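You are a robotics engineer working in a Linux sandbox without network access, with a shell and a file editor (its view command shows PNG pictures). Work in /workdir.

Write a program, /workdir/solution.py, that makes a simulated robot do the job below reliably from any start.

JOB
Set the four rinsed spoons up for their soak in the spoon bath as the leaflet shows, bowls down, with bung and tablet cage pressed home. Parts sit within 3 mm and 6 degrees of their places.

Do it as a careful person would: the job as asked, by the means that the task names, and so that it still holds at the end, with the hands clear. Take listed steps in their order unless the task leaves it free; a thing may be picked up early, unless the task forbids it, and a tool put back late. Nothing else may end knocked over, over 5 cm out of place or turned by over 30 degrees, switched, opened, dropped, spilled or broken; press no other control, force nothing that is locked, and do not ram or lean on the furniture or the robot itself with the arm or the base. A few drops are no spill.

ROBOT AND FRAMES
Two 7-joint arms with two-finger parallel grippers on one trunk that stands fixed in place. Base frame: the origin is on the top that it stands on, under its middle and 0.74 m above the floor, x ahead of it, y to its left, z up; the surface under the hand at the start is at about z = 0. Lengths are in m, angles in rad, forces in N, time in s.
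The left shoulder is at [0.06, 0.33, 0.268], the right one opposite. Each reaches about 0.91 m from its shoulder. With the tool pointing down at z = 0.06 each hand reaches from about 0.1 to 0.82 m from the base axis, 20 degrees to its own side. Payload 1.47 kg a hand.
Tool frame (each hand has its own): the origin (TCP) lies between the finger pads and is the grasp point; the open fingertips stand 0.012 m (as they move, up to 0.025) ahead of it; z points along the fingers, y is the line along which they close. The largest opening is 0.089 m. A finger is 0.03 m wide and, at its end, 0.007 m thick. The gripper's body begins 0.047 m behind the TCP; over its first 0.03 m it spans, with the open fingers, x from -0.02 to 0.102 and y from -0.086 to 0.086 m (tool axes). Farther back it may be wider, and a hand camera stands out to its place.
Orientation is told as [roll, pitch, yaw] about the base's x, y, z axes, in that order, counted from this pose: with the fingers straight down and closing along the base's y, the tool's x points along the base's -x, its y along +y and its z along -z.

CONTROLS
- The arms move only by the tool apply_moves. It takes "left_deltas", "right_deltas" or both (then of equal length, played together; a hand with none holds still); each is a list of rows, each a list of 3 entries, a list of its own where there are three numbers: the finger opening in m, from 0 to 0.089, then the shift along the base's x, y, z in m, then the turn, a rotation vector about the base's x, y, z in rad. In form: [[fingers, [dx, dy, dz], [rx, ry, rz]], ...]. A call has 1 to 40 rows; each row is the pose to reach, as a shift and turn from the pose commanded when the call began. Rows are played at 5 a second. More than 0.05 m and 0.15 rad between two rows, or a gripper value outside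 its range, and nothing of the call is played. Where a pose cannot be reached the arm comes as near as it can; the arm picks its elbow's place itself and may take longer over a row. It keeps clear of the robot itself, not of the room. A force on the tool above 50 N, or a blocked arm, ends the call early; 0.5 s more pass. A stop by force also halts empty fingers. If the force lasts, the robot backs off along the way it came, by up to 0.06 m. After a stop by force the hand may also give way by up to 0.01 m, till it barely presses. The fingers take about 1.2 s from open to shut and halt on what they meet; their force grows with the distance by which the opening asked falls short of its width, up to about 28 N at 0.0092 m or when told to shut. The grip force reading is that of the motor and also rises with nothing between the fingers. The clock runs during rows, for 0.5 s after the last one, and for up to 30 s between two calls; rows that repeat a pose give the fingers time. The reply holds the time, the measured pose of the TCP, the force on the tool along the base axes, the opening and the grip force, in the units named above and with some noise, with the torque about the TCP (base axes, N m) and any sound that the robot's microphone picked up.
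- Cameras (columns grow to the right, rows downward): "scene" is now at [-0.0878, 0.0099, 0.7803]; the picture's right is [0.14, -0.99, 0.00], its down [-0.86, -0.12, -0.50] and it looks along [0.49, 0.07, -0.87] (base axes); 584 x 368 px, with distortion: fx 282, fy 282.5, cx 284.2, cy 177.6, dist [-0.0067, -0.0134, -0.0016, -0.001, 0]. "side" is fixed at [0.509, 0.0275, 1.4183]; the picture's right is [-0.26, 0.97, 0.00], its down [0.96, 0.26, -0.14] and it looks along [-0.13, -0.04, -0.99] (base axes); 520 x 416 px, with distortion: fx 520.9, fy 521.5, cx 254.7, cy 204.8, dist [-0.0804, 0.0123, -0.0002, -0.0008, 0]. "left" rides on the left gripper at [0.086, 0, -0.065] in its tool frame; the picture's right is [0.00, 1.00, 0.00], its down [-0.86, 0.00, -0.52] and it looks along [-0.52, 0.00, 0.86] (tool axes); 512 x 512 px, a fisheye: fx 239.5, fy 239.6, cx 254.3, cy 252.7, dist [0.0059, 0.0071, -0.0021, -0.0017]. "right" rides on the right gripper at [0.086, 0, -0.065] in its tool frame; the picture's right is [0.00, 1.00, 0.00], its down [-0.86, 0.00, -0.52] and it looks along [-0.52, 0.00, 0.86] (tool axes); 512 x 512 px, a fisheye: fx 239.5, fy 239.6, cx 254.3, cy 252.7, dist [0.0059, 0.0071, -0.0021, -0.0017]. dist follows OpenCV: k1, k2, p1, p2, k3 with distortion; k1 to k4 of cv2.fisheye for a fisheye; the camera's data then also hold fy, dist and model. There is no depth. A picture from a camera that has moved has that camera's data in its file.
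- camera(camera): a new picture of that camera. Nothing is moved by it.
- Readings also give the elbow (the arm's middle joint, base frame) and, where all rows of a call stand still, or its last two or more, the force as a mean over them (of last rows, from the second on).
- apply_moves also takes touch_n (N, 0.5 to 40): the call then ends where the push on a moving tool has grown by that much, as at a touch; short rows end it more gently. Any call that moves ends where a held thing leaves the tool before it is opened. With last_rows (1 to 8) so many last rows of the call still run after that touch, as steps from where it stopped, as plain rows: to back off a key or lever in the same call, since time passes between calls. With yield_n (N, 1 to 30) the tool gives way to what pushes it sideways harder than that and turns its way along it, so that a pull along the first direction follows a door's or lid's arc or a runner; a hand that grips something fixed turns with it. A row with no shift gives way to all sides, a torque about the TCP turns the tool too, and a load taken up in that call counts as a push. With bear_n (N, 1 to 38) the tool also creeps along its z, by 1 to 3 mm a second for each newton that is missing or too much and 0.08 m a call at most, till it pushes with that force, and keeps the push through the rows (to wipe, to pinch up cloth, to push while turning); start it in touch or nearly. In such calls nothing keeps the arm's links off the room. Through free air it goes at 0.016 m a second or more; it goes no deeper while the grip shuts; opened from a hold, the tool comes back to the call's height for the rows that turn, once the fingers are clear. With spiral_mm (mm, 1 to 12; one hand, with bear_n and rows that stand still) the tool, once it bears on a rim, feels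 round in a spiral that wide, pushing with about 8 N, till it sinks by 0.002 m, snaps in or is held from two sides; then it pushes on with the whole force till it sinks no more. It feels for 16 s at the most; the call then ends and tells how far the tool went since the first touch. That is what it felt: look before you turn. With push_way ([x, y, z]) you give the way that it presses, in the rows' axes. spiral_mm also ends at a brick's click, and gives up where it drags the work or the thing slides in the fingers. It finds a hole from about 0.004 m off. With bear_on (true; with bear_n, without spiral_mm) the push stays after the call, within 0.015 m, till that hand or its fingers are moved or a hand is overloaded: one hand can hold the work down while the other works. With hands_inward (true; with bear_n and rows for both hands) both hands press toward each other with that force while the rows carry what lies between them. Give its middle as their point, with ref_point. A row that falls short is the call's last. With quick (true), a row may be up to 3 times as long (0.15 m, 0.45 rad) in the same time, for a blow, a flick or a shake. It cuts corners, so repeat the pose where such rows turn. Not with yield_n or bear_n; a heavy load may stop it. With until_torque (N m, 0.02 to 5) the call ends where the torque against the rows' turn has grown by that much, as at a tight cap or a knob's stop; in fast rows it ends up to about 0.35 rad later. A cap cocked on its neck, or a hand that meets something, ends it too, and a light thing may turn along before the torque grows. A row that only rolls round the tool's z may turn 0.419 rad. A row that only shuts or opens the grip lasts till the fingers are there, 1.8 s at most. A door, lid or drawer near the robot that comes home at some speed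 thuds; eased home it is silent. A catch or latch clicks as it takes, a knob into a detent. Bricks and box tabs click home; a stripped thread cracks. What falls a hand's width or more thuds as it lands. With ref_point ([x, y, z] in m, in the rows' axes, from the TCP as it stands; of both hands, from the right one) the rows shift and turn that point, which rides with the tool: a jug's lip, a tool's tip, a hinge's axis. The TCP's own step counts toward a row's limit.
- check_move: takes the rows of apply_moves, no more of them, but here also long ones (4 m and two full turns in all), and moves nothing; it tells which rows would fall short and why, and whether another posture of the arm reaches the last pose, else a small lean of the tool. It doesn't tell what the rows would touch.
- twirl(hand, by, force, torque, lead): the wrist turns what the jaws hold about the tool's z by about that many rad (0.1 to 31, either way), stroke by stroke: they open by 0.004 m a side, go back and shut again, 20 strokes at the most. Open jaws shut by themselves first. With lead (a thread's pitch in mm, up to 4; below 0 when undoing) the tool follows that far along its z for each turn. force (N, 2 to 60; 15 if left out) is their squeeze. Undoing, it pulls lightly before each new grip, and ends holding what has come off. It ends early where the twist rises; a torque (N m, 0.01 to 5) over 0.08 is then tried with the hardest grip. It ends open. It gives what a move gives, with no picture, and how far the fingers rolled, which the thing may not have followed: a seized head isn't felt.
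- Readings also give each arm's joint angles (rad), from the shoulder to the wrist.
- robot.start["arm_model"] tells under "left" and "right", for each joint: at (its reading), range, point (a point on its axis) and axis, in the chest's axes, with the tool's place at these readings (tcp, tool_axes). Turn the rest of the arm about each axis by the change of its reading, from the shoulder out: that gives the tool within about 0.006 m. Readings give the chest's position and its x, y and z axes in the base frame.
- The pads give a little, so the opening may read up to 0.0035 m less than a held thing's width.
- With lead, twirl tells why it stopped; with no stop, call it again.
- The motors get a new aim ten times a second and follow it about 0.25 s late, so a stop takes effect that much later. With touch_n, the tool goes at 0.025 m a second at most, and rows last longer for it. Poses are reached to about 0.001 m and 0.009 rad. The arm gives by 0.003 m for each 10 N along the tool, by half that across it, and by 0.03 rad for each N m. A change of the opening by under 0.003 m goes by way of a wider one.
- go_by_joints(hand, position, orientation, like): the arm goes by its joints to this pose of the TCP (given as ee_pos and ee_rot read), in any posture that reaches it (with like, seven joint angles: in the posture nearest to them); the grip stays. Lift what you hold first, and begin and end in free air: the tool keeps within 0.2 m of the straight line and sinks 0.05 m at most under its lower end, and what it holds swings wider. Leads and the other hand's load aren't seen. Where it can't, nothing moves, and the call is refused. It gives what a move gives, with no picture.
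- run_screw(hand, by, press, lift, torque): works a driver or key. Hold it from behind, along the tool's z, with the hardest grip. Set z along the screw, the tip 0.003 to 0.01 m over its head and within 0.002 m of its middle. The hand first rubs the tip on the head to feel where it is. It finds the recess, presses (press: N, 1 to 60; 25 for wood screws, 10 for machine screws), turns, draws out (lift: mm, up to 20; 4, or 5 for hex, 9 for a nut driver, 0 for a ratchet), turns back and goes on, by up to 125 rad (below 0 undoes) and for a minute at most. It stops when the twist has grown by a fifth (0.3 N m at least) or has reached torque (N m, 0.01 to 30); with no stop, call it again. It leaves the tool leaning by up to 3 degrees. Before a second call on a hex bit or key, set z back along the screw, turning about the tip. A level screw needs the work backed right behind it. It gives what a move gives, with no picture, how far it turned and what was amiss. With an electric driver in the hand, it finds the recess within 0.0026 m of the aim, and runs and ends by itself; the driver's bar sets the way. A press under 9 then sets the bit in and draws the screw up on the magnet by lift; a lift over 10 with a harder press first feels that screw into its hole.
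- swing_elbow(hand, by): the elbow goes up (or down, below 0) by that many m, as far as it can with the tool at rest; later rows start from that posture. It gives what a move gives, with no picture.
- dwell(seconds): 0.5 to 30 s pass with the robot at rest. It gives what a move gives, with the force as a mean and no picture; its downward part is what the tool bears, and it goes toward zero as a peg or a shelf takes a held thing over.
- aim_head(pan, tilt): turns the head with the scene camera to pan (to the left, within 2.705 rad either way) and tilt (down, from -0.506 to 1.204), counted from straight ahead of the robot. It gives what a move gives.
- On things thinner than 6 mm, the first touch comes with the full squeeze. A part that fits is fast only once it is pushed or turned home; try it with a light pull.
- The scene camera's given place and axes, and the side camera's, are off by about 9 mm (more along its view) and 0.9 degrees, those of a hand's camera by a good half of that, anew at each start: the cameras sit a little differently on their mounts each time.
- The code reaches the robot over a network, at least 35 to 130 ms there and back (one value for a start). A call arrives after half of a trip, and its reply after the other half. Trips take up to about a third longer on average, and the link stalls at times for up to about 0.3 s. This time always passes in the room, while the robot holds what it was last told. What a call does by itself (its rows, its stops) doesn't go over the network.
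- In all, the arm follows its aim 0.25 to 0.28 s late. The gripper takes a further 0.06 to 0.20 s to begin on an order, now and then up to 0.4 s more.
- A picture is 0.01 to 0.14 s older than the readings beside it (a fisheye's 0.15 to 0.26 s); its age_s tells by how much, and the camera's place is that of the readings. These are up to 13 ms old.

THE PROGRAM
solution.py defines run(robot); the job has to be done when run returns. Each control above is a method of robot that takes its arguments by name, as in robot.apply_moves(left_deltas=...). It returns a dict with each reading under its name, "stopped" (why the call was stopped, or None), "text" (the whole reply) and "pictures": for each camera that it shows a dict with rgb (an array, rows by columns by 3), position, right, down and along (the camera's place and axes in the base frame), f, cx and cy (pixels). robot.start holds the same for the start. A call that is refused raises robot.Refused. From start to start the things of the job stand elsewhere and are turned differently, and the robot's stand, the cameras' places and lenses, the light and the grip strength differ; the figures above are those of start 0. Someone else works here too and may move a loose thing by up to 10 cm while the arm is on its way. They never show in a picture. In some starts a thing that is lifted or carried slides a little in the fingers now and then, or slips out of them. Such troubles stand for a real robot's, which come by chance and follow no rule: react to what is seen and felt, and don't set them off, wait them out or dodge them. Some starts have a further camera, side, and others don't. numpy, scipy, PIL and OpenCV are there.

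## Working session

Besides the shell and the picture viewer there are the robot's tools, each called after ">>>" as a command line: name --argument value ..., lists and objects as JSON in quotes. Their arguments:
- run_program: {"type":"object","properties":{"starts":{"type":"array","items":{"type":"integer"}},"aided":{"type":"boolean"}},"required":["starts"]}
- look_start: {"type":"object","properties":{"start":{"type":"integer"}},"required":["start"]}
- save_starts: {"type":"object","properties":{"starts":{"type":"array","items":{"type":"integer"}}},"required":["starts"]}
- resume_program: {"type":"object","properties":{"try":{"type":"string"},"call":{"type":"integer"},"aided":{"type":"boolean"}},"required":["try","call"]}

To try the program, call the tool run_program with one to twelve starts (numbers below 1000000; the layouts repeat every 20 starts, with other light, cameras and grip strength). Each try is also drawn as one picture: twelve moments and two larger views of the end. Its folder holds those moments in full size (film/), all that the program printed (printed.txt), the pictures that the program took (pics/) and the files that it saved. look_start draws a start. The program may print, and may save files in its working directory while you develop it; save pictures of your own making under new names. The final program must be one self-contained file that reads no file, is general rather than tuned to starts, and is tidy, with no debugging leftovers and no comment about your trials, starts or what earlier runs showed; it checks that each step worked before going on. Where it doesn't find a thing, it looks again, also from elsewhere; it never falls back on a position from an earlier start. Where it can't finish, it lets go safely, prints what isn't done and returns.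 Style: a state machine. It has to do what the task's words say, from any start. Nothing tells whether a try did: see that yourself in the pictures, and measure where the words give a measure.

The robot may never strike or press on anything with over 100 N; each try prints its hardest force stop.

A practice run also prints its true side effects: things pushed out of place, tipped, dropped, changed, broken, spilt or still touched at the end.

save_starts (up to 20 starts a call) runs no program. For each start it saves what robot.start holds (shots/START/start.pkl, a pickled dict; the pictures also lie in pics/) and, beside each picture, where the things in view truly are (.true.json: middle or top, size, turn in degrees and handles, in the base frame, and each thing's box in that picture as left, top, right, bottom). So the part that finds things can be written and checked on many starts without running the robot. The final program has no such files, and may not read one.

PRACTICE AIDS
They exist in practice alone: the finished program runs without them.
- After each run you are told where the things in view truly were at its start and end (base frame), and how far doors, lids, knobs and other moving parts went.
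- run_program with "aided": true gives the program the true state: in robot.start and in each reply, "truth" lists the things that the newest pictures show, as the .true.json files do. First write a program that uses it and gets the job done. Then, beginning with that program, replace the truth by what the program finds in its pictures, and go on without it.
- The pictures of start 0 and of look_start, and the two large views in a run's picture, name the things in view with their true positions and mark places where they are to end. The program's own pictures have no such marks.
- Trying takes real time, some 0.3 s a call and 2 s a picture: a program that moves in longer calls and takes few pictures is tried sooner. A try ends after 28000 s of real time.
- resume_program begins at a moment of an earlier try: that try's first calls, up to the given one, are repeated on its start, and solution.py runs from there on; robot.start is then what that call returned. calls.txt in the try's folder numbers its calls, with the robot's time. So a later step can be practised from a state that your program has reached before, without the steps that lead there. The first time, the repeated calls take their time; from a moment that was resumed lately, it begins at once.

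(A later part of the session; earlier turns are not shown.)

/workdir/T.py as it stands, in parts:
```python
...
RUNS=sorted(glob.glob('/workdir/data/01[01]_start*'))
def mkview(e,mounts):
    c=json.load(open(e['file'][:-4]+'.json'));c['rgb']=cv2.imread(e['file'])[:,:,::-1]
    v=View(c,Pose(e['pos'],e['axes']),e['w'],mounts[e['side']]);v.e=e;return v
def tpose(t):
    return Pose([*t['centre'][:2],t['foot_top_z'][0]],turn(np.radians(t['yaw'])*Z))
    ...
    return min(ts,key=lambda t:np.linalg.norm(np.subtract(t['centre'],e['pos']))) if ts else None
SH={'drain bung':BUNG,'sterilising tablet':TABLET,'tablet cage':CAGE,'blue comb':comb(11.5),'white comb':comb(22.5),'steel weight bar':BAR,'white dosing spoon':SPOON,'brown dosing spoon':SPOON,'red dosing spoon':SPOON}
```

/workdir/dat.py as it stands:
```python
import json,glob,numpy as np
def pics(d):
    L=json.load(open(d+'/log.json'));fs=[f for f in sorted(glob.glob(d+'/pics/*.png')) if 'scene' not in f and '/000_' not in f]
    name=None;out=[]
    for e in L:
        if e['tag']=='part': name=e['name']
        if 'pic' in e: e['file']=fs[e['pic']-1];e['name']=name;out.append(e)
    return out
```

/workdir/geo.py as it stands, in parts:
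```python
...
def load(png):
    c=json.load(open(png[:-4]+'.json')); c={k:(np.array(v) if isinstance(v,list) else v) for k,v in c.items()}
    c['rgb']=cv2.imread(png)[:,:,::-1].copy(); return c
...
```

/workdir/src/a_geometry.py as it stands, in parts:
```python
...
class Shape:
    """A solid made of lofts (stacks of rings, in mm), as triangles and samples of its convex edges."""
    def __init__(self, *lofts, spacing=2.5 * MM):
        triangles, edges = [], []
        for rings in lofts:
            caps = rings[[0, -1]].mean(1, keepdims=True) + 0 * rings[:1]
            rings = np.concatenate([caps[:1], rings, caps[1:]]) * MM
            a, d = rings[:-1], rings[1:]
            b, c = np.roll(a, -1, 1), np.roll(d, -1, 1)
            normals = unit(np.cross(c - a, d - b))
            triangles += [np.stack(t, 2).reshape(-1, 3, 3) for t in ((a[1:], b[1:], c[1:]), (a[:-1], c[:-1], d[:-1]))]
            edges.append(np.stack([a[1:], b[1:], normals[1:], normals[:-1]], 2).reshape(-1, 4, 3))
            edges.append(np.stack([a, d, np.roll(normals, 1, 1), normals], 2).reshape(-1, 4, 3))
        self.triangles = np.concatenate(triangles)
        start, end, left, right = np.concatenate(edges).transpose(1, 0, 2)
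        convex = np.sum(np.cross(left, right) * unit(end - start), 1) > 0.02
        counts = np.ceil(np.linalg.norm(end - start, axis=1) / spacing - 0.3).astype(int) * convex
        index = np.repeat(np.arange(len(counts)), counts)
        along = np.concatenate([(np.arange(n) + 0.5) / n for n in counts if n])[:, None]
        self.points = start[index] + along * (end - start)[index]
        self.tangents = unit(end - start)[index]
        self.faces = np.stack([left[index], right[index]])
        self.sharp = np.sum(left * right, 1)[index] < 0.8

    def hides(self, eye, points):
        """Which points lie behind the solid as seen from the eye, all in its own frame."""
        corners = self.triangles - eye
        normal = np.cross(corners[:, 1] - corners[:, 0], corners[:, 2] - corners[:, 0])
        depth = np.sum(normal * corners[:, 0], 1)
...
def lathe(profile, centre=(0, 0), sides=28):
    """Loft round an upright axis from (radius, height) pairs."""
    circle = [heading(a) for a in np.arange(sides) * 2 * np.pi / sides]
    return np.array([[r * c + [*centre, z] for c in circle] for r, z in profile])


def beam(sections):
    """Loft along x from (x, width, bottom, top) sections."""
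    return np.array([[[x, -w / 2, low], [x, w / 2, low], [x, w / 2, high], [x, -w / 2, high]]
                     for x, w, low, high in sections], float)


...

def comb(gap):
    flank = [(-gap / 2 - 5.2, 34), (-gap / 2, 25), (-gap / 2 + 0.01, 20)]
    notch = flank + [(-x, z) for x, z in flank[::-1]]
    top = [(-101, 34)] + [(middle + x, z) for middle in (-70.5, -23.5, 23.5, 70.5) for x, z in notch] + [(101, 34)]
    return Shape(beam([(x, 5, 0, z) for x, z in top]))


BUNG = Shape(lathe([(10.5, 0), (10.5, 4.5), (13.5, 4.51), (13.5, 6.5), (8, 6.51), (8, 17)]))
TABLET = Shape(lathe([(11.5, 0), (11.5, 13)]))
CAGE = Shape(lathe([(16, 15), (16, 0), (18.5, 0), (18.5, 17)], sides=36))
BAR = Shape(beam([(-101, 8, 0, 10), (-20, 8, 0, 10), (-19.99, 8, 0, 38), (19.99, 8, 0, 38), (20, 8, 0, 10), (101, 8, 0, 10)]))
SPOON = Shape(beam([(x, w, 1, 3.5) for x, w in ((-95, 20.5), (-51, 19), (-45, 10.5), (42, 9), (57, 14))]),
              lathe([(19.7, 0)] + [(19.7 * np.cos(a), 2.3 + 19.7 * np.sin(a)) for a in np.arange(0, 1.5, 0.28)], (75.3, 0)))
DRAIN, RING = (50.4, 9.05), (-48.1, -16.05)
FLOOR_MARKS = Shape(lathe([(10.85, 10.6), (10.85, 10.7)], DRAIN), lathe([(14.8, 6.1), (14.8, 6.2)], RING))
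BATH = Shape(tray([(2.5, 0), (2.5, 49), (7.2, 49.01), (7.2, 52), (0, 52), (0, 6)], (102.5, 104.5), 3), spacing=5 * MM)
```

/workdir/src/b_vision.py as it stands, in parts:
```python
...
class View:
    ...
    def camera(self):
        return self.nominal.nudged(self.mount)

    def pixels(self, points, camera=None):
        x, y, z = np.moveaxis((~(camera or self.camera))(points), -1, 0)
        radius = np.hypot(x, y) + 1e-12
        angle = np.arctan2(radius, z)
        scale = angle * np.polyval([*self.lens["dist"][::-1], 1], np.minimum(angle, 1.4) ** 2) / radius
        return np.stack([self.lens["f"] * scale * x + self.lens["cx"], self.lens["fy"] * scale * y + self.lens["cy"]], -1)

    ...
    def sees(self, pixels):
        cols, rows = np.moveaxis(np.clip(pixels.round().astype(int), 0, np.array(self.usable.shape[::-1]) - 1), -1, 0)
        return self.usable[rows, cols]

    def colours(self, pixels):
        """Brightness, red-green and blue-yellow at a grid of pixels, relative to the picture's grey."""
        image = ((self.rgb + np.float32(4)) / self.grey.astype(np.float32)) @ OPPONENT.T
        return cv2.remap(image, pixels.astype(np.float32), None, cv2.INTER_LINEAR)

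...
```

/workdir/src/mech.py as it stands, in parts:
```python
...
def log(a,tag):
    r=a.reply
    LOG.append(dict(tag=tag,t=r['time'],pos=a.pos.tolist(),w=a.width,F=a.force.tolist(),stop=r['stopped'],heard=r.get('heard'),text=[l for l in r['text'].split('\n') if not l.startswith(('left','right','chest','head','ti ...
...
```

View /workdir/pics/a.png

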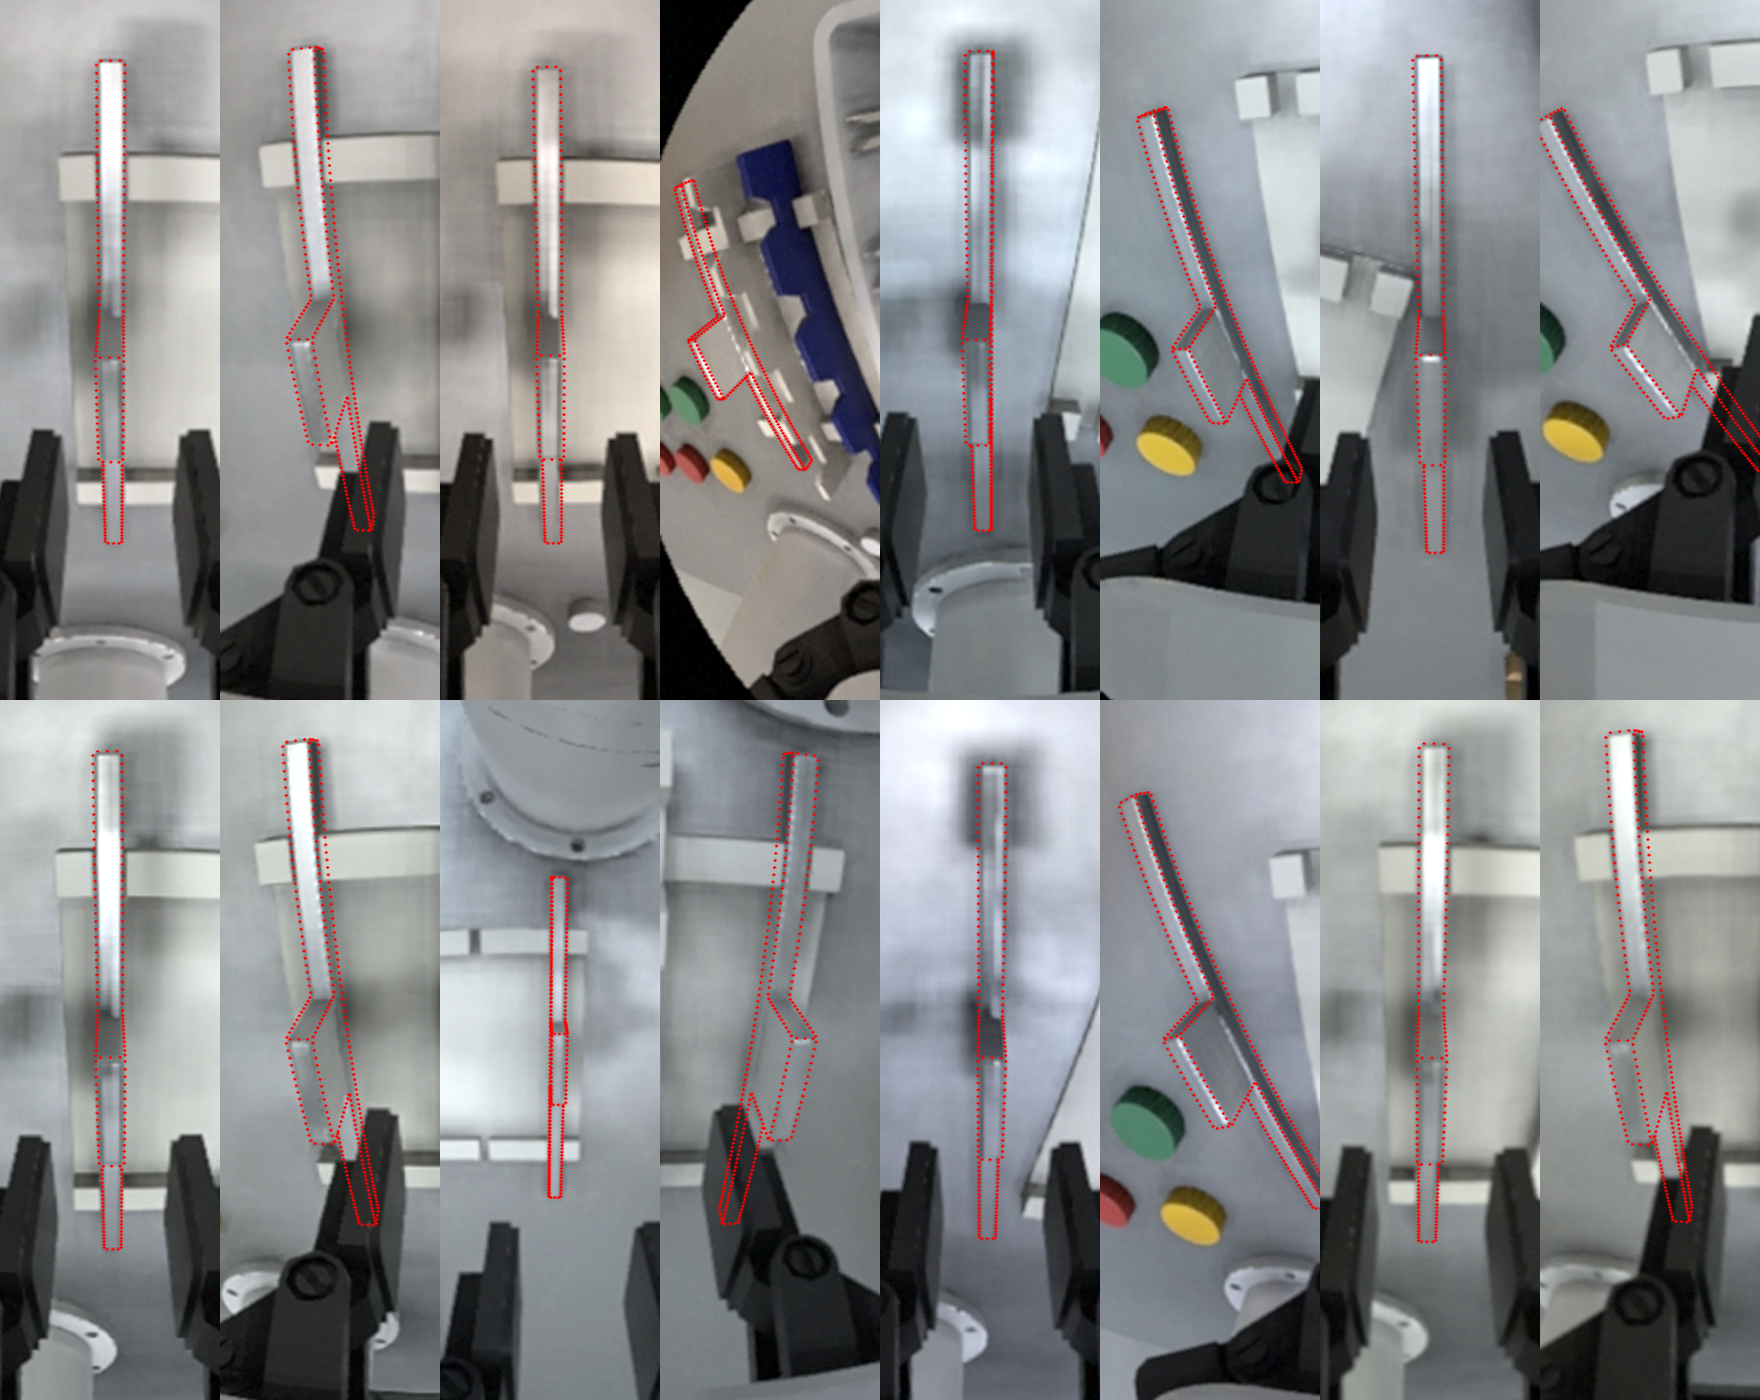

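```bash
cd /workdir && python - <<'E'
s=open('src/a_geometry.py').read()
i=s.index('def comb(');j=s.index('DRAIN, RING')
s=s[:i]+'''def comb(gap):
    flank = [(-gap / 2 - 4.8, 34), (-gap / 2, 25), (-gap / 2 + 0.01, 20)]
    notch = flank + [(-x, z) for x, z in flank[::-1]]
    top = [(-101, 34)] + [(middle + x, z) for middle in (-70.5, -23.5, 23.5, 70.5) for x, z in notch] + [(101, 34)]
    return Shape(beam([(x, 4.8, 0, z) for x, z in top]))


BUNG = Shape(lathe([(10.5, 0), (10.5, 4.5), (13.6, 4.51), (13.6, 6), (7.6, 6.01), (7.6, 16.7)]))
TABLET = Shape(lathe([(11.3, 0), (11.3, 12.8)]))
CAGE = Shape(lathe([(16, 15), (16, 0.3), (18.3, 0.3), (18.3, 17)], sides=36))
BAR = Shape(beam([(x, 6.8, 0, z) for x, z in ((-101, 9.3), (-19.4, 9.3), (-19.39, 37.7), (19.39, 37.7), (19.4, 9.3), (101, 9.3))]))
SPOON = Shape(beam([(x, w, 1.7, 3.8) for x, w in ((-94.7, 20.8), (-50, 18.4), (-43, 9.7), (44, 8.9), (58, 22.6))]),
              lathe([(20.2, 1)] + [(20.2 * np.cos(a), 2.8 + 20 * np.sin(a)) for a in np.arange(0, 1.5, 0.28)], (74.9, 0)))
'''+s[j:]
s=s.replace('''        self.sharp = np.sum(left * right, 1)[index] < 0.8
''','''        self.sharp = np.sum(left * right, 1)[index] < 0.8
        random = np.random.default_rng(0)
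        area = np.linalg.norm(np.cross(*(self.triangles[:, 1:] - self.triangles[:, :1]).transpose(1, 0, 2)), axis=1)
        chosen = self.triangles[random.choice(len(area), 400, p=area / area.sum())]
        self.skin = np.einsum("nk,nkd->nd", random.dirichlet([2, 2, 2], 400), chosen)
''')
open('src/a_geometry.py','w').write(s)
s=open('T.py').read().replace("comb(11.5)","comb(12.4)").replace("comb(22.5)","comb(22.7)");open('T.py','w').write(s)
E
cat > t_col.py <<'E'
from T import *
CAL=pickle.load(open('cal.pkl','rb'));R={}
SH['green bottle cap']=Shape(lathe([(19,0),(19,15)]));SH['spoon bath']=BATH
for d in RUNS:
    P=pics(d);M,B=CAL[d];T={}
    for e in P:
        if e['tag'] in('survey',):
            v=mkview(e,M)
            for t in e['truth']:
                if t['name'] in SH:
                    p=tpose(t);sh=SH[t['name']];pts=sh.skin[~sh.hides((~p)(v.camera.pos),sh.skin)&~sh.hides(Z*5,sh.skin)];px=v.pixels(p(pts));px=px[v.sees(px)]
                    if len(px)<5 or np.linalg.norm((p.pos-v.camera.pos)[:2])>.25: continue
                    c=v.colours(px[None])[0];f=np.c_[np.log(c[:,0]),c[:,1:]/(c[:,:1]+.15)]
                    R.setdefault(t['name'],[]).append(np.median(f,0))
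for n,r in R.items(): print(n[:14].ljust(14),len(r),np.percentile(r,5,0),np.median(r,0),np.percentile(r,95,0))
E
python t_col.py
```

```text
sterilising ta 25 [ 0.25 -0.01  0.01] [ 0.43 -0.01  0.03] [0.53 0.01 0.04]
blue comb      38 [-0.94 -0.04  0.16] [-0.53 -0.02  0.28] [-0.33 -0.    0.44]
white comb     34 [ 0.22  0.01 -0.05] [ 0.34  0.02 -0.04] [ 0.45  0.02 -0.02]
steel weight b 22 [-0.06 -0.01 -0.01] [0.42 0.   0.01] [0.65 0.02 0.04]
tablet cage    22 [-0.65 -0.6  -0.09] [-0.31 -0.54 -0.07] [-0.16 -0.33 -0.04]
green bottle c 22 [-0.54 -0.39 -0.08] [-0.4  -0.3  -0.04] [-0.15 -0.25 -0.02]
spoon bath     37 [ 0.12 -0.02  0.02] [ 0.25 -0.02  0.04] [ 0.35 -0.01  0.05]
drain bung     30 [-1.28 -0.01 -0.01] [-1.1  -0.    0.01] [-0.91  0.02  0.03]
white dosing s 39 [ 0.24  0.   -0.04] [ 0.34  0.01 -0.03] [ 0.46  0.02 -0.01]
brown dosing s 56 [-1.57  0.02 -0.06] [-1.04  0.06 -0.03] [-0.83  0.09  0.01]
red dosing spo 30 [-0.73  0.74 -0.5 ] [-0.53  0.88 -0.46] [-0.38  0.95 -0.37]
```

```bash
cd /workdir && ls -la . src data && wc -l src/*.py *.py && cat src/a_geometry.py
```

```text
.:
total 128
drwxr-xr-x  8 agent agent  4096 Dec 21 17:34 .
drwxr-xr-x 22 root  root   4096 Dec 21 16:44 ..
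-rw-r--r--  1 agent agent 13658 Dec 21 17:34 S.py
-rw-r--r--  1 agent agent  2208 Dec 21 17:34 T.py
-rw-r--r--  1 agent agent  2341 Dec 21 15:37 ba.py
-rw-r--r--  1 agent agent  4516 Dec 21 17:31 cal.pkl
-rw-r--r--  1 agent agent   344 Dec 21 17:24 dat.py
drwxr-xr-x 10 agent agent  4096 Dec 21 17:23 data
-rw-r--r--  1 agent agent   518 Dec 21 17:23 detail.py
-rw-r--r--  1 agent agent  4136 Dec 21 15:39 fit0.py
-rw-r--r--  1 agent agent  1788 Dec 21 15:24 geo.py
-rw-r--r--  1 agent agent  1213 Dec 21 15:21 lib0.py
-rw-r--r--  1 agent agent  1289 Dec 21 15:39 mont.py
drwxr-xr-x  2 agent agent  4096 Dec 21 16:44 pics
drwxr-xr-x 27 agent agent  4096 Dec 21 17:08 runs
drwxr-xr-x 22 agent agent  4096 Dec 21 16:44 shots
-rw-r--r--  1 agent agent  1652 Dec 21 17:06 showlog.py
-rw-r--r--  1 agent agent 10865 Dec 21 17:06 solution.py
drwxr-xr-x  2 agent agent  4096 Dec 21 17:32 src
drwxr-xr-x  3 agent agent  4096 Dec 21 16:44 start0
-rw-r--r--  1 agent agent  1031 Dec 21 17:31 t_cal.py
-rw-r--r--  1 agent agent   849 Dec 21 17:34 t_col.py
-rw-r--r--  1 agent agent   956 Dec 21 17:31 t_fit.py
-rw-r--r--  1 agent agent   546 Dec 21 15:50 t_ik.py
-rw-r--r--  1 agent agent  2970 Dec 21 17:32 t_shape.py

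data:
total 40
drwxr-xr-x 10 agent agent 4096 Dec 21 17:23 .
drwxr-xr-x  8 agent agent 4096 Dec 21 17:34 ..
drwxr-xr-x  4 agent agent 4096 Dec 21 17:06 010_start2
drwxr-xr-x  4 agent agent 4096 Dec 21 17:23 011_start10
drwxr-xr-x  4 agent agent 4096 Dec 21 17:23 011_start14
drwxr-xr-x  4 agent agent 4096 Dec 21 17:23 011_start17
drwxr-xr-x  4 agent agent 4096 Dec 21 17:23 011_start4
drwxr-xr-x  4 agent agent 4096 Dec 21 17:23 011_start5
drwxr-xr-x  4 agent agent 4096 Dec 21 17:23 011_start6
drwxr-xr-x  4 agent agent 4096 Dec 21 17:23 011_start7

src:
total 52
drwxr-xr-x 2 agent agent 4096 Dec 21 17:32 .
drwxr-xr-x 8 agent agent 4096 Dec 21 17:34 ..
-rw-r--r-- 1 agent agent 6731 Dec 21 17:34 a_geometry.py
-rw-r--r-- 1 agent agent 6927 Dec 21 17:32 b_vision.py
-rw-r--r-- 1 agent agent 6326 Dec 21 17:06 mech.py
-rw-r--r-- 1 agent agent 4539 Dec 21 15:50 motion.py
-rw-r--r-- 1 agent agent 1160 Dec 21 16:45 press.py
-rw-r--r-- 1 agent agent 5704 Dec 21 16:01 survey.py
  153 src/a_geometry.py
  124 src/b_vision.py
  105 src/mech.py
   75 src/motion.py
   15 src/press.py
  101 src/survey.py
  277 S.py
   40 T.py
   39 ba.py
    8 dat.py
    7 detail.py
   70 fit0.py
   34 geo.py
   22 lib0.py
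   23 mont.py
   24 showlog.py
  180 solution.py
   18 t_cal.py
   15 t_col.py
   16 t_fit.py
    9 t_ik.py
   39 t_shape.py
 1394 total
"""Sets four spoons up in the spoon bath, with bung, tablet, cage, combs and weight bar."""
import itertools

import cv2
import numpy as np
from scipy.spatial import cKDTree
from scipy.spatial.transform import Rotation

# ---------------------------------------------------------------- geometry

MM = 0.001
X, Y, Z = np.eye(3)
TOOL_DOWN = np.diag([-1.0, 1.0, -1.0])


def unit(vectors):
    return vectors / (np.linalg.norm(vectors, axis=-1, keepdims=True) + 1e-12)


def wrap(angle):
    return (angle + np.pi) % (2 * np.pi) - np.pi


def turn(vector):
    return cv2.Rodrigues(np.asarray(vector, float))[0]


def turn_vector(matrix):
    return Rotation.from_matrix(matrix).as_rotvec()


def heading(yaw):
    return np.array([np.cos(yaw), np.sin(yaw), 0.0])


def bearing(vector):
    return np.arctan2(vector[1], vector[0])


class Pose:
    """A rigid placement: pose(points) maps points, a * b chains, ~a inverts."""

    def __init__(self, pos=(0, 0, 0), axes=np.eye(3)):
        self.pos, self.axes = np.array(pos, float), np.array(axes, float)

    def __call__(self, points):
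        return np.asarray(points) @ self.axes.T + self.pos

    def __mul__(self, other):
        return Pose(self(other.pos), self.axes @ other.axes)

    def __invert__(self):
        return Pose(-self.pos @ self.axes, self.axes.T)

    def __add__(self, shift):
        return Pose(self.pos + shift, self.axes)

    def nudged(self, step):
        """Shifted by step[:3] and turned by step[3:], both in its own axes."""
        return self * Pose(step[:3], turn(step[3:]))

    def offset(self, other):
        """The step that nudges this pose onto the other."""
        return np.r_[(other.pos - self.pos) @ self.axes, turn_vector(self.axes.T @ other.axes)]


def tool_axes(yaw, pitch=0.0):
    return turn(yaw * Z) @ turn(pitch * Y) @ TOOL_DOWN


class Shape:
    """A solid made of lofts (stacks of rings, in mm), as triangles and samples of its convex edges."""

    def __init__(self, *lofts, spacing=2.5 * MM):
        triangles, edges = [], []
        for rings in lofts:
            caps = rings[[0, -1]].mean(1, keepdims=True) + 0 * rings[:1]
            rings = np.concatenate([caps[:1], rings, caps[1:]]) * MM
            a, d = rings[:-1], rings[1:]
            b, c = np.roll(a, -1, 1), np.roll(d, -1, 1)
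            normals = unit(np.cross(c - a, d - b))
            triangles += [np.stack(t, 2).reshape(-1, 3, 3) for t in ((a[1:], b[1:], c[1:]), (a[:-1], c[:-1], d[:-1]))]
            edges.append(np.stack([a[1:], b[1:], normals[1:], normals[:-1]], 2).reshape(-1, 4, 3))
            edges.append(np.stack([a, d, np.roll(normals, 1, 1), normals], 2).reshape(-1, 4, 3))
        self.triangles = np.concatenate(triangles)
        start, end, left, right = np.concatenate(edges).transpose(1, 0, 2)
        convex = np.sum(np.cross(left, right) * unit(end - start), 1) > 0.02
        counts = np.ceil(np.linalg.norm(end - start, axis=1) / spacing - 0.3).astype(int) * convex
        index = np.repeat(np.arange(len(counts)), counts)
        along = np.concatenate([(np.arange(n) + 0.5) / n for n in counts if n])[:, None]
        self.points = start[index] + along * (end - start)[index]
        self.tangents = unit(end - start)[index]
        self.faces = np.stack([left[index], right[index]])
        self.sharp = np.sum(left * right, 1)[index] < 0.8
        random = np.random.default_rng(0)
        area = np.linalg.norm(np.cross(*(self.triangles[:, 1:] - self.triangles[:, :1]).transpose(1, 0, 2)), axis=1)
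        chosen = self.triangles[random.choice(len(area), 400, p=area / area.sum())]
        self.skin = np.einsum("nk,nkd->nd", random.dirichlet([2, 2, 2], 400), chosen)

    def hides(self, eye, points):
        """Which points lie behind the solid as seen from the eye, all in its own frame."""
        corners = self.triangles - eye
        normal = np.cross(corners[:, 1] - corners[:, 0], corners[:, 2] - corners[:, 0])
        depth = np.sum(normal * corners[:, 0], 1)
        corners, normal, depth = corners[depth < 0], normal[depth < 0], depth[depth < 0]
        rays = points - eye - 1.5 * MM * unit(points - eye)
        hit = rays @ normal.T < depth
        for i in range(3):
            hit &= rays @ np.cross(corners[:, i - 1], corners[:, i]).T < 0
        return hit.any(1)

    def outline(self, eye):
        """Indices of the edge samples that show from the eye."""
        facing = np.sum(self.faces * (eye - self.points), 2) > 0
        index = np.flatnonzero((facing[0] != facing[1]) | (facing[0] & self.sharp))
        return index[~self.hides(eye, self.points[index])]


def lathe(profile, centre=(0, 0), sides=28):
    """Loft round an upright axis from (radius, height) pairs."""
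    circle = [heading(a) for a in np.arange(sides) * 2 * np.pi / sides]
    return np.array([[r * c + [*centre, z] for c in circle] for r, z in profile])


def beam(sections):
    """Loft along x from (x, width, bottom, top) sections."""
    return np.array([[[x, -w / 2, low], [x, w / 2, low], [x, w / 2, high], [x, -w / 2, high]]
                     for x, w, low, high in sections], float)


def tray(profile, half, corner):
    """Loft round a rounded rectangle from (outset, height) pairs."""
    angles = np.radians([q + a for q in (0, 90, 180, 270) for a in (0, 30, 60, 90)])
    centres = np.repeat([[1, 1, 0], [-1, 1, 0], [-1, -1, 0], [1, -1, 0]], 4, 0) * [half[0] - corner, half[1] - corner, 0]
    return np.array([[c + (corner + out) * heading(a) + z * Z for c, a in zip(centres, angles)] for out, z in profile])


def comb(gap):
    flank = [(-gap / 2 - 4.8, 34), (-gap / 2, 25), (-gap / 2 + 0.01, 20)]
    notch = flank + [(-x, z) for x, z in flank[::-1]]
    top = [(-101, 34)] + [(middle + x, z) for middle in (-70.5, -23.5, 23.5, 70.5) for x, z in notch] + [(101, 34)]
    return Shape(beam([(x, 4.8, 0, z) for x, z in top]))


BUNG = Shape(lathe([(10.5, 0), (10.5, 4.5), (13.6, 4.51), (13.6, 6), (7.6, 6.01), (7.6, 16.7)]))
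TABLET = Shape(lathe([(11.3, 0), (11.3, 12.8)]))
CAGE = Shape(lathe([(16, 15), (16, 0.3), (18.3, 0.3), (18.3, 17)], sides=36))
BAR = Shape(beam([(x, 6.8, 0, z) for x, z in ((-101, 9.3), (-19.4, 9.3), (-19.39, 37.7), (19.39, 37.7), (19.4, 9.3), (101, 9.3))]))
SPOON = Shape(beam([(x, w, 1.7, 3.8) for x, w in ((-94.7, 20.8), (-50, 18.4), (-43, 9.7), (44, 8.9), (58, 22.6))]),
              lathe([(20.2, 1)] + [(20.2 * np.cos(a), 2.8 + 20 * np.sin(a)) for a in np.arange(0, 1.5, 0.28)], (74.9, 0)))
DRAIN, RING = (50.4, 9.05), (-48.1, -16.05)
FLOOR_MARKS = Shape(lathe([(10.85, 10.6), (10.85, 10.7)], DRAIN), lathe([(14.8, 6.1), (14.8, 6.2)], RING))
BATH = Shape(tray([(2.5, 0), (2.5, 49), (7.2, 49.01), (7.2, 52), (0, 52), (0, 6)], (102.5, 104.5), 3), spacing=5 * MM)
```

```bash
cd /workdir && cat src/b_vision.py T.py dat.py
```

```text
# ---------------------------------------------------------------- pictures

CAMERA_PLACE = np.array([0.086, 0.0, -0.065])
FINGER_PROFILE = [(0, 7, 13), (35, 11, 15), (42, 17, 15), (58, 33, 15), (72, 42, 15)]
OPPONENT = np.array([[1 / 3, 1 / 3, 1 / 3], [1, -1, 0], [-0.5, -0.5, 1]], np.float32)


def tip_reach(opening):
    """How far the fingertips stand ahead of the TCP."""
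    return np.sqrt(0.055 ** 2 - (opening / 2 - 0.0089) ** 2) - 0.0298


class View:
    """A hand camera's picture; it shares its arm's correction of the camera's mount."""

    def __init__(self, picture, tool, opening, mount):
        self.lens = {key: picture[key] for key in ("f", "fy", "cx", "cy", "dist")}
        u, _, vt = np.linalg.svd(np.array([picture[key] for key in ("right", "down", "along")]).T)
        self.nominal = Pose(picture["position"], u @ vt)
        self.tool, self.opening, self.mount = tool, opening, mount
        self.rgb = np.asarray(picture["rgb"], np.uint8)
        self.usable = self.clear_of_gripper()
        colours = self.rgb[self.usable][::7] + 4.0
        tint = colours / colours.mean(1, keepdims=True)
        neutral = np.abs(tint - np.median(tint, 0)).max(1) < 0.06
        self.grey = np.median(tint[neutral], 0) * np.median(colours[neutral])

    @property
    def camera(self):
        return self.nominal.nudged(self.mount)

    def pixels(self, points, camera=None):
        x, y, z = np.moveaxis((~(camera or self.camera))(points), -1, 0)
        radius = np.hypot(x, y) + 1e-12
        angle = np.arctan2(radius, z)
        scale = angle * np.polyval([*self.lens["dist"][::-1], 1], np.minimum(angle, 1.4) ** 2) / radius
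        return np.stack([self.lens["f"] * scale * x + self.lens["cx"], self.lens["fy"] * scale * y + self.lens["cy"]], -1)

    def clear_of_gripper(self):
        mask = cv2.circle(np.zeros(self.rgb.shape[:2], np.uint8), (256, 256), 270, 1, -1)
        for side, pair in itertools.product((1, -1), zip(FINGER_PROFILE, FINGER_PROFILE[1:])):
            corners = [[x * MM, side * (self.opening / 2 + y * MM), tip_reach(self.opening) - up * MM]
                       for up, out, half in pair for y in (0, out) for x in (-half, half)]
            cv2.fillConvexPoly(mask, cv2.convexHull(self.pixels(self.tool(corners)).round().astype(np.int32)), 0)
        mask[410:] = 0
        return cv2.erode(mask, np.ones((5, 5)), borderValue=0) > 0

    def sees(self, pixels):
        cols, rows = np.moveaxis(np.clip(pixels.round().astype(int), 0, np.array(self.usable.shape[::-1]) - 1), -1, 0)
        return self.usable[rows, cols]

    def colours(self, pixels):
        """Brightness, red-green and blue-yellow at a grid of pixels, relative to the picture's grey."""
        image = ((self.rgb + np.float32(4)) / self.grey.astype(np.float32)) @ OPPONENT.T
        return cv2.remap(image, pixels.astype(np.float32), None, cv2.INTER_LINEAR)

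    def edges(self, points, tangents, reach):
        """For each edge sample: the nearby edge pixel, the normal there and a weight from 0 to 1."""
        pixels = self.pixels(points)
        along = self.pixels(points + 0.1 * MM * tangents) - pixels
        length = np.linalg.norm(along, axis=1) * np.linalg.norm(points - self.camera.pos, axis=1) / (0.1 * MM * self.lens["f"])
        along = unit(along)
        normals = along @ [[0, 1], [-1, 0]]
        steps = np.arange(-reach - 2.5, reach + 2.6, 0.5)
        grid = pixels[:, None, None] + np.array([-1.2, 0, 1.2])[:, None, None] * along[:, None, None] \
            + steps[:, None] * normals[:, None, None]
        strips = self.colours(grid.reshape(len(points), -1, 2)).reshape(*grid.shape[:3], 3)
        profile = strips.mean(1)
        across = np.linalg.norm(cv2.filter2D(profile, -1, np.array([[-1, -2, -3, -2, 0, 2, 3, 2, 1]]) / 18), axis=2)
        sideways = np.linalg.norm(strips[:, 2] - strips[:, 0], axis=2) / 2.4
        contrast = across / (profile[..., 0] + 0.25)
        clear = contrast ** 2 / (contrast ** 2 + 0.02 ** 2) / (1 + (sideways / (0.5 * across + 1e-6)) ** 2)
        before, middle, after = across[:, 4:-6], across[:, 5:-5], across[:, 6:-4]
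        peak = (middle >= before) & (middle > after)
        shift = steps[5:-5] + 0.25 * (before - after) / np.minimum(before - 2 * middle + after, -1e-9)
        weight = clear[:, 5:-5] * peak
        best = np.argmax(weight * middle ** 0.3 * np.exp(-(steps[5:-5] / reach) ** 2), 1)
        shift, weight = (a[np.arange(len(best)), best] for a in (shift * peak, weight))
        return pixels + shift[:, None] * normals, normals, weight * (length > 0.3)


def fit(shape, pose, views, spread, reaches=(3, 2, 1.5, 1.5), screens=(), mount=None):
    """Moves the pose, within its spread (six standard deviations), onto the edges in the views.

    Screens are (shape, pose) pairs that may hide it. A given mount is corrected too, in place.
    Returns the pose and the share of its outline that the pictures confirm.
    """
    prior, shown = pose, []
    for view in views:
        eye = view.camera.pos
        index = shape.outline((~pose)(eye))
        index = index[view.sees(view.pixels(pose(shape.points[index])))]
        for other, place in screens:
            index = index[~other.hides((~place)(eye), (~place * pose)(shape.points[index]))]
        if len(index) > 5:
            shown.append((view, shape.points[index], shape.tangents[index]))
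    if not shown:
        return pose, 0.0
    stiffness = np.r_[1 / np.asarray(spread) ** 2, [] if mount is None else [1 / 0.01 ** 2] * 6]
    for reach in reaches:
        errors, slopes, weights = [], [], []
        for view, points, tangents in shown:
            found, normals, weight = view.edges(pose(points), tangents @ pose.axes.T, reach)
            pixels = view.pixels(pose(points))
            slope = np.stack([np.sum((view.pixels(pose(points) + 1e-6 * a) - pixels) * normals, 1) for a in np.eye(3)], 1) / 1e-6
            blocks = [(points, slope @ pose.axes)]
            if mount is not None:
                blocks.append(((~view.camera * pose)(points), -slope @ view.camera.axes))
            slopes.append(np.hstack([m for arm, push in blocks for m in (push, np.cross(arm, push))]))
            errors.append(np.sum((found - pixels) * normals, 1))
            weights.append(weight)
        errors, slopes, weights = map(np.concatenate, (errors, slopes, weights))
        drift = np.r_[prior.offset(pose), [] if mount is None else mount]
        step = np.zeros(len(drift))
        for _ in range(6):
            trust = weights / (1 + ((errors - slopes @ step) / (reach / 3)) ** 2)
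            step = np.linalg.solve(slopes.T @ (slopes * trust[:, None]) + np.diag(stiffness),
                                   slopes.T @ (trust * errors) - stiffness * drift)
        pose = pose.nudged(step[:6])
        if mount is not None:
            mount += step[6:]
    return pose, np.mean(weights * np.exp(-(errors - slopes @ step) ** 2))
import sys,os,json,glob,time,pickle,numpy as np,cv2
np.set_printoptions(linewidth=200,suppress=True,precision=2)
src=''.join(open(f).read() for f in sorted(glob.glob('/workdir/src/[a-z]_*.py')))
open('/workdir/S.py','w').write(src)
from S import *
from dat import pics
from mont import mont,enh
RUNS=sorted(glob.glob('/workdir/data/01[01]_start*'))
def mkview(e,mounts):
    c=json.load(open(e['file'][:-4]+'.json'));c['rgb']=cv2.imread(e['file'])[:,:,::-1]
    v=View(c,Pose(e['pos'],e['axes']),e['w'],mounts[e['side']]);v.e=e;return v
def tpose(t):
    return Pose([*t['centre'][:2],t['foot_top_z'][0]],turn(np.radians(t['yaw'])*Z))
def truth0(P,name):
    for e in P:
        ts=[t for t in e['truth'] if t['name']==name]
        if ts: return ts
def draw(v,items,scale=2,box=None,mask=False):
    im=cv2.resize(enh(v.rgb[:,:,::-1]),None,fx=scale,fy=scale,interpolation=cv2.INTER_CUBIC)
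    if mask:
        cs,_=cv2.findContours(cv2.resize(v.usable.astype(np.uint8),None,fx=scale,fy=scale,interpolation=cv2.INTER_NEAREST),cv2.RETR_LIST,cv2.CHAIN_APPROX_NONE);cv2.drawContours(im,cs,-1,(0,255,255),1)
    allp=[]
    for sh,p in items:
        i=sh.outline((~p)(v.camera.pos));q=(v.pixels(p(sh.points[i]))+.5)*scale-.5;allp.append(q)
        for u in q: cv2.circle(im,tuple((u*16).round().astype(int).tolist()),14,(0,0,255),-1,cv2.LINE_AA,4)
    if box:
        c=np.clip(np.median(allp[0],0),np.array(box)/2,512*scale-np.array(box)/2).astype(int);im=im[c[1]-box[1]//2:c[1]+box[1]//2,c[0]-box[0]//2:c[0]+box[0]//2]
    return im
def groups(P):
    G=[]
    for e in P:
        if e['name'] is None: continue
        if e['tag']=='stereo' and (not G or G[-1][-1]['tag']!='stereo'): G.append([])
        if G: G[-1].append(e)
    return G
def part_truth(g,tag='near'):
    e=([e for e in g if e['tag']==tag] or [None])[0]
    ts=[t for t in e['truth'] if t['name']==e['name']] if e else []
    return min(ts,key=lambda t:np.linalg.norm(np.subtract(t['centre'],e['pos']))) if ts else None
SH={'drain bung':BUNG,'sterilising tablet':TABLET,'tablet cage':CAGE,'blue comb':comb(12.4),'white comb':comb(22.7),'steel weight bar':BAR,'white dosing spoon':SPOON,'brown dosing spoon':SPOON,'red dosing spoon':SPOON}
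import json,glob,numpy as np
def pics(d):
    L=json.load(open(d+'/log.json'));fs=[f for f in sorted(glob.glob(d+'/pics/*.png')) if 'scene' not in f and '/000_' not in f]
    name=None;out=[]
    for e in L:
        if e['tag']=='part': name=e['name']
        if 'pic' in e: e['file']=fs[e['pic']-1];e['name']=name;out.append(e)
    return out
```

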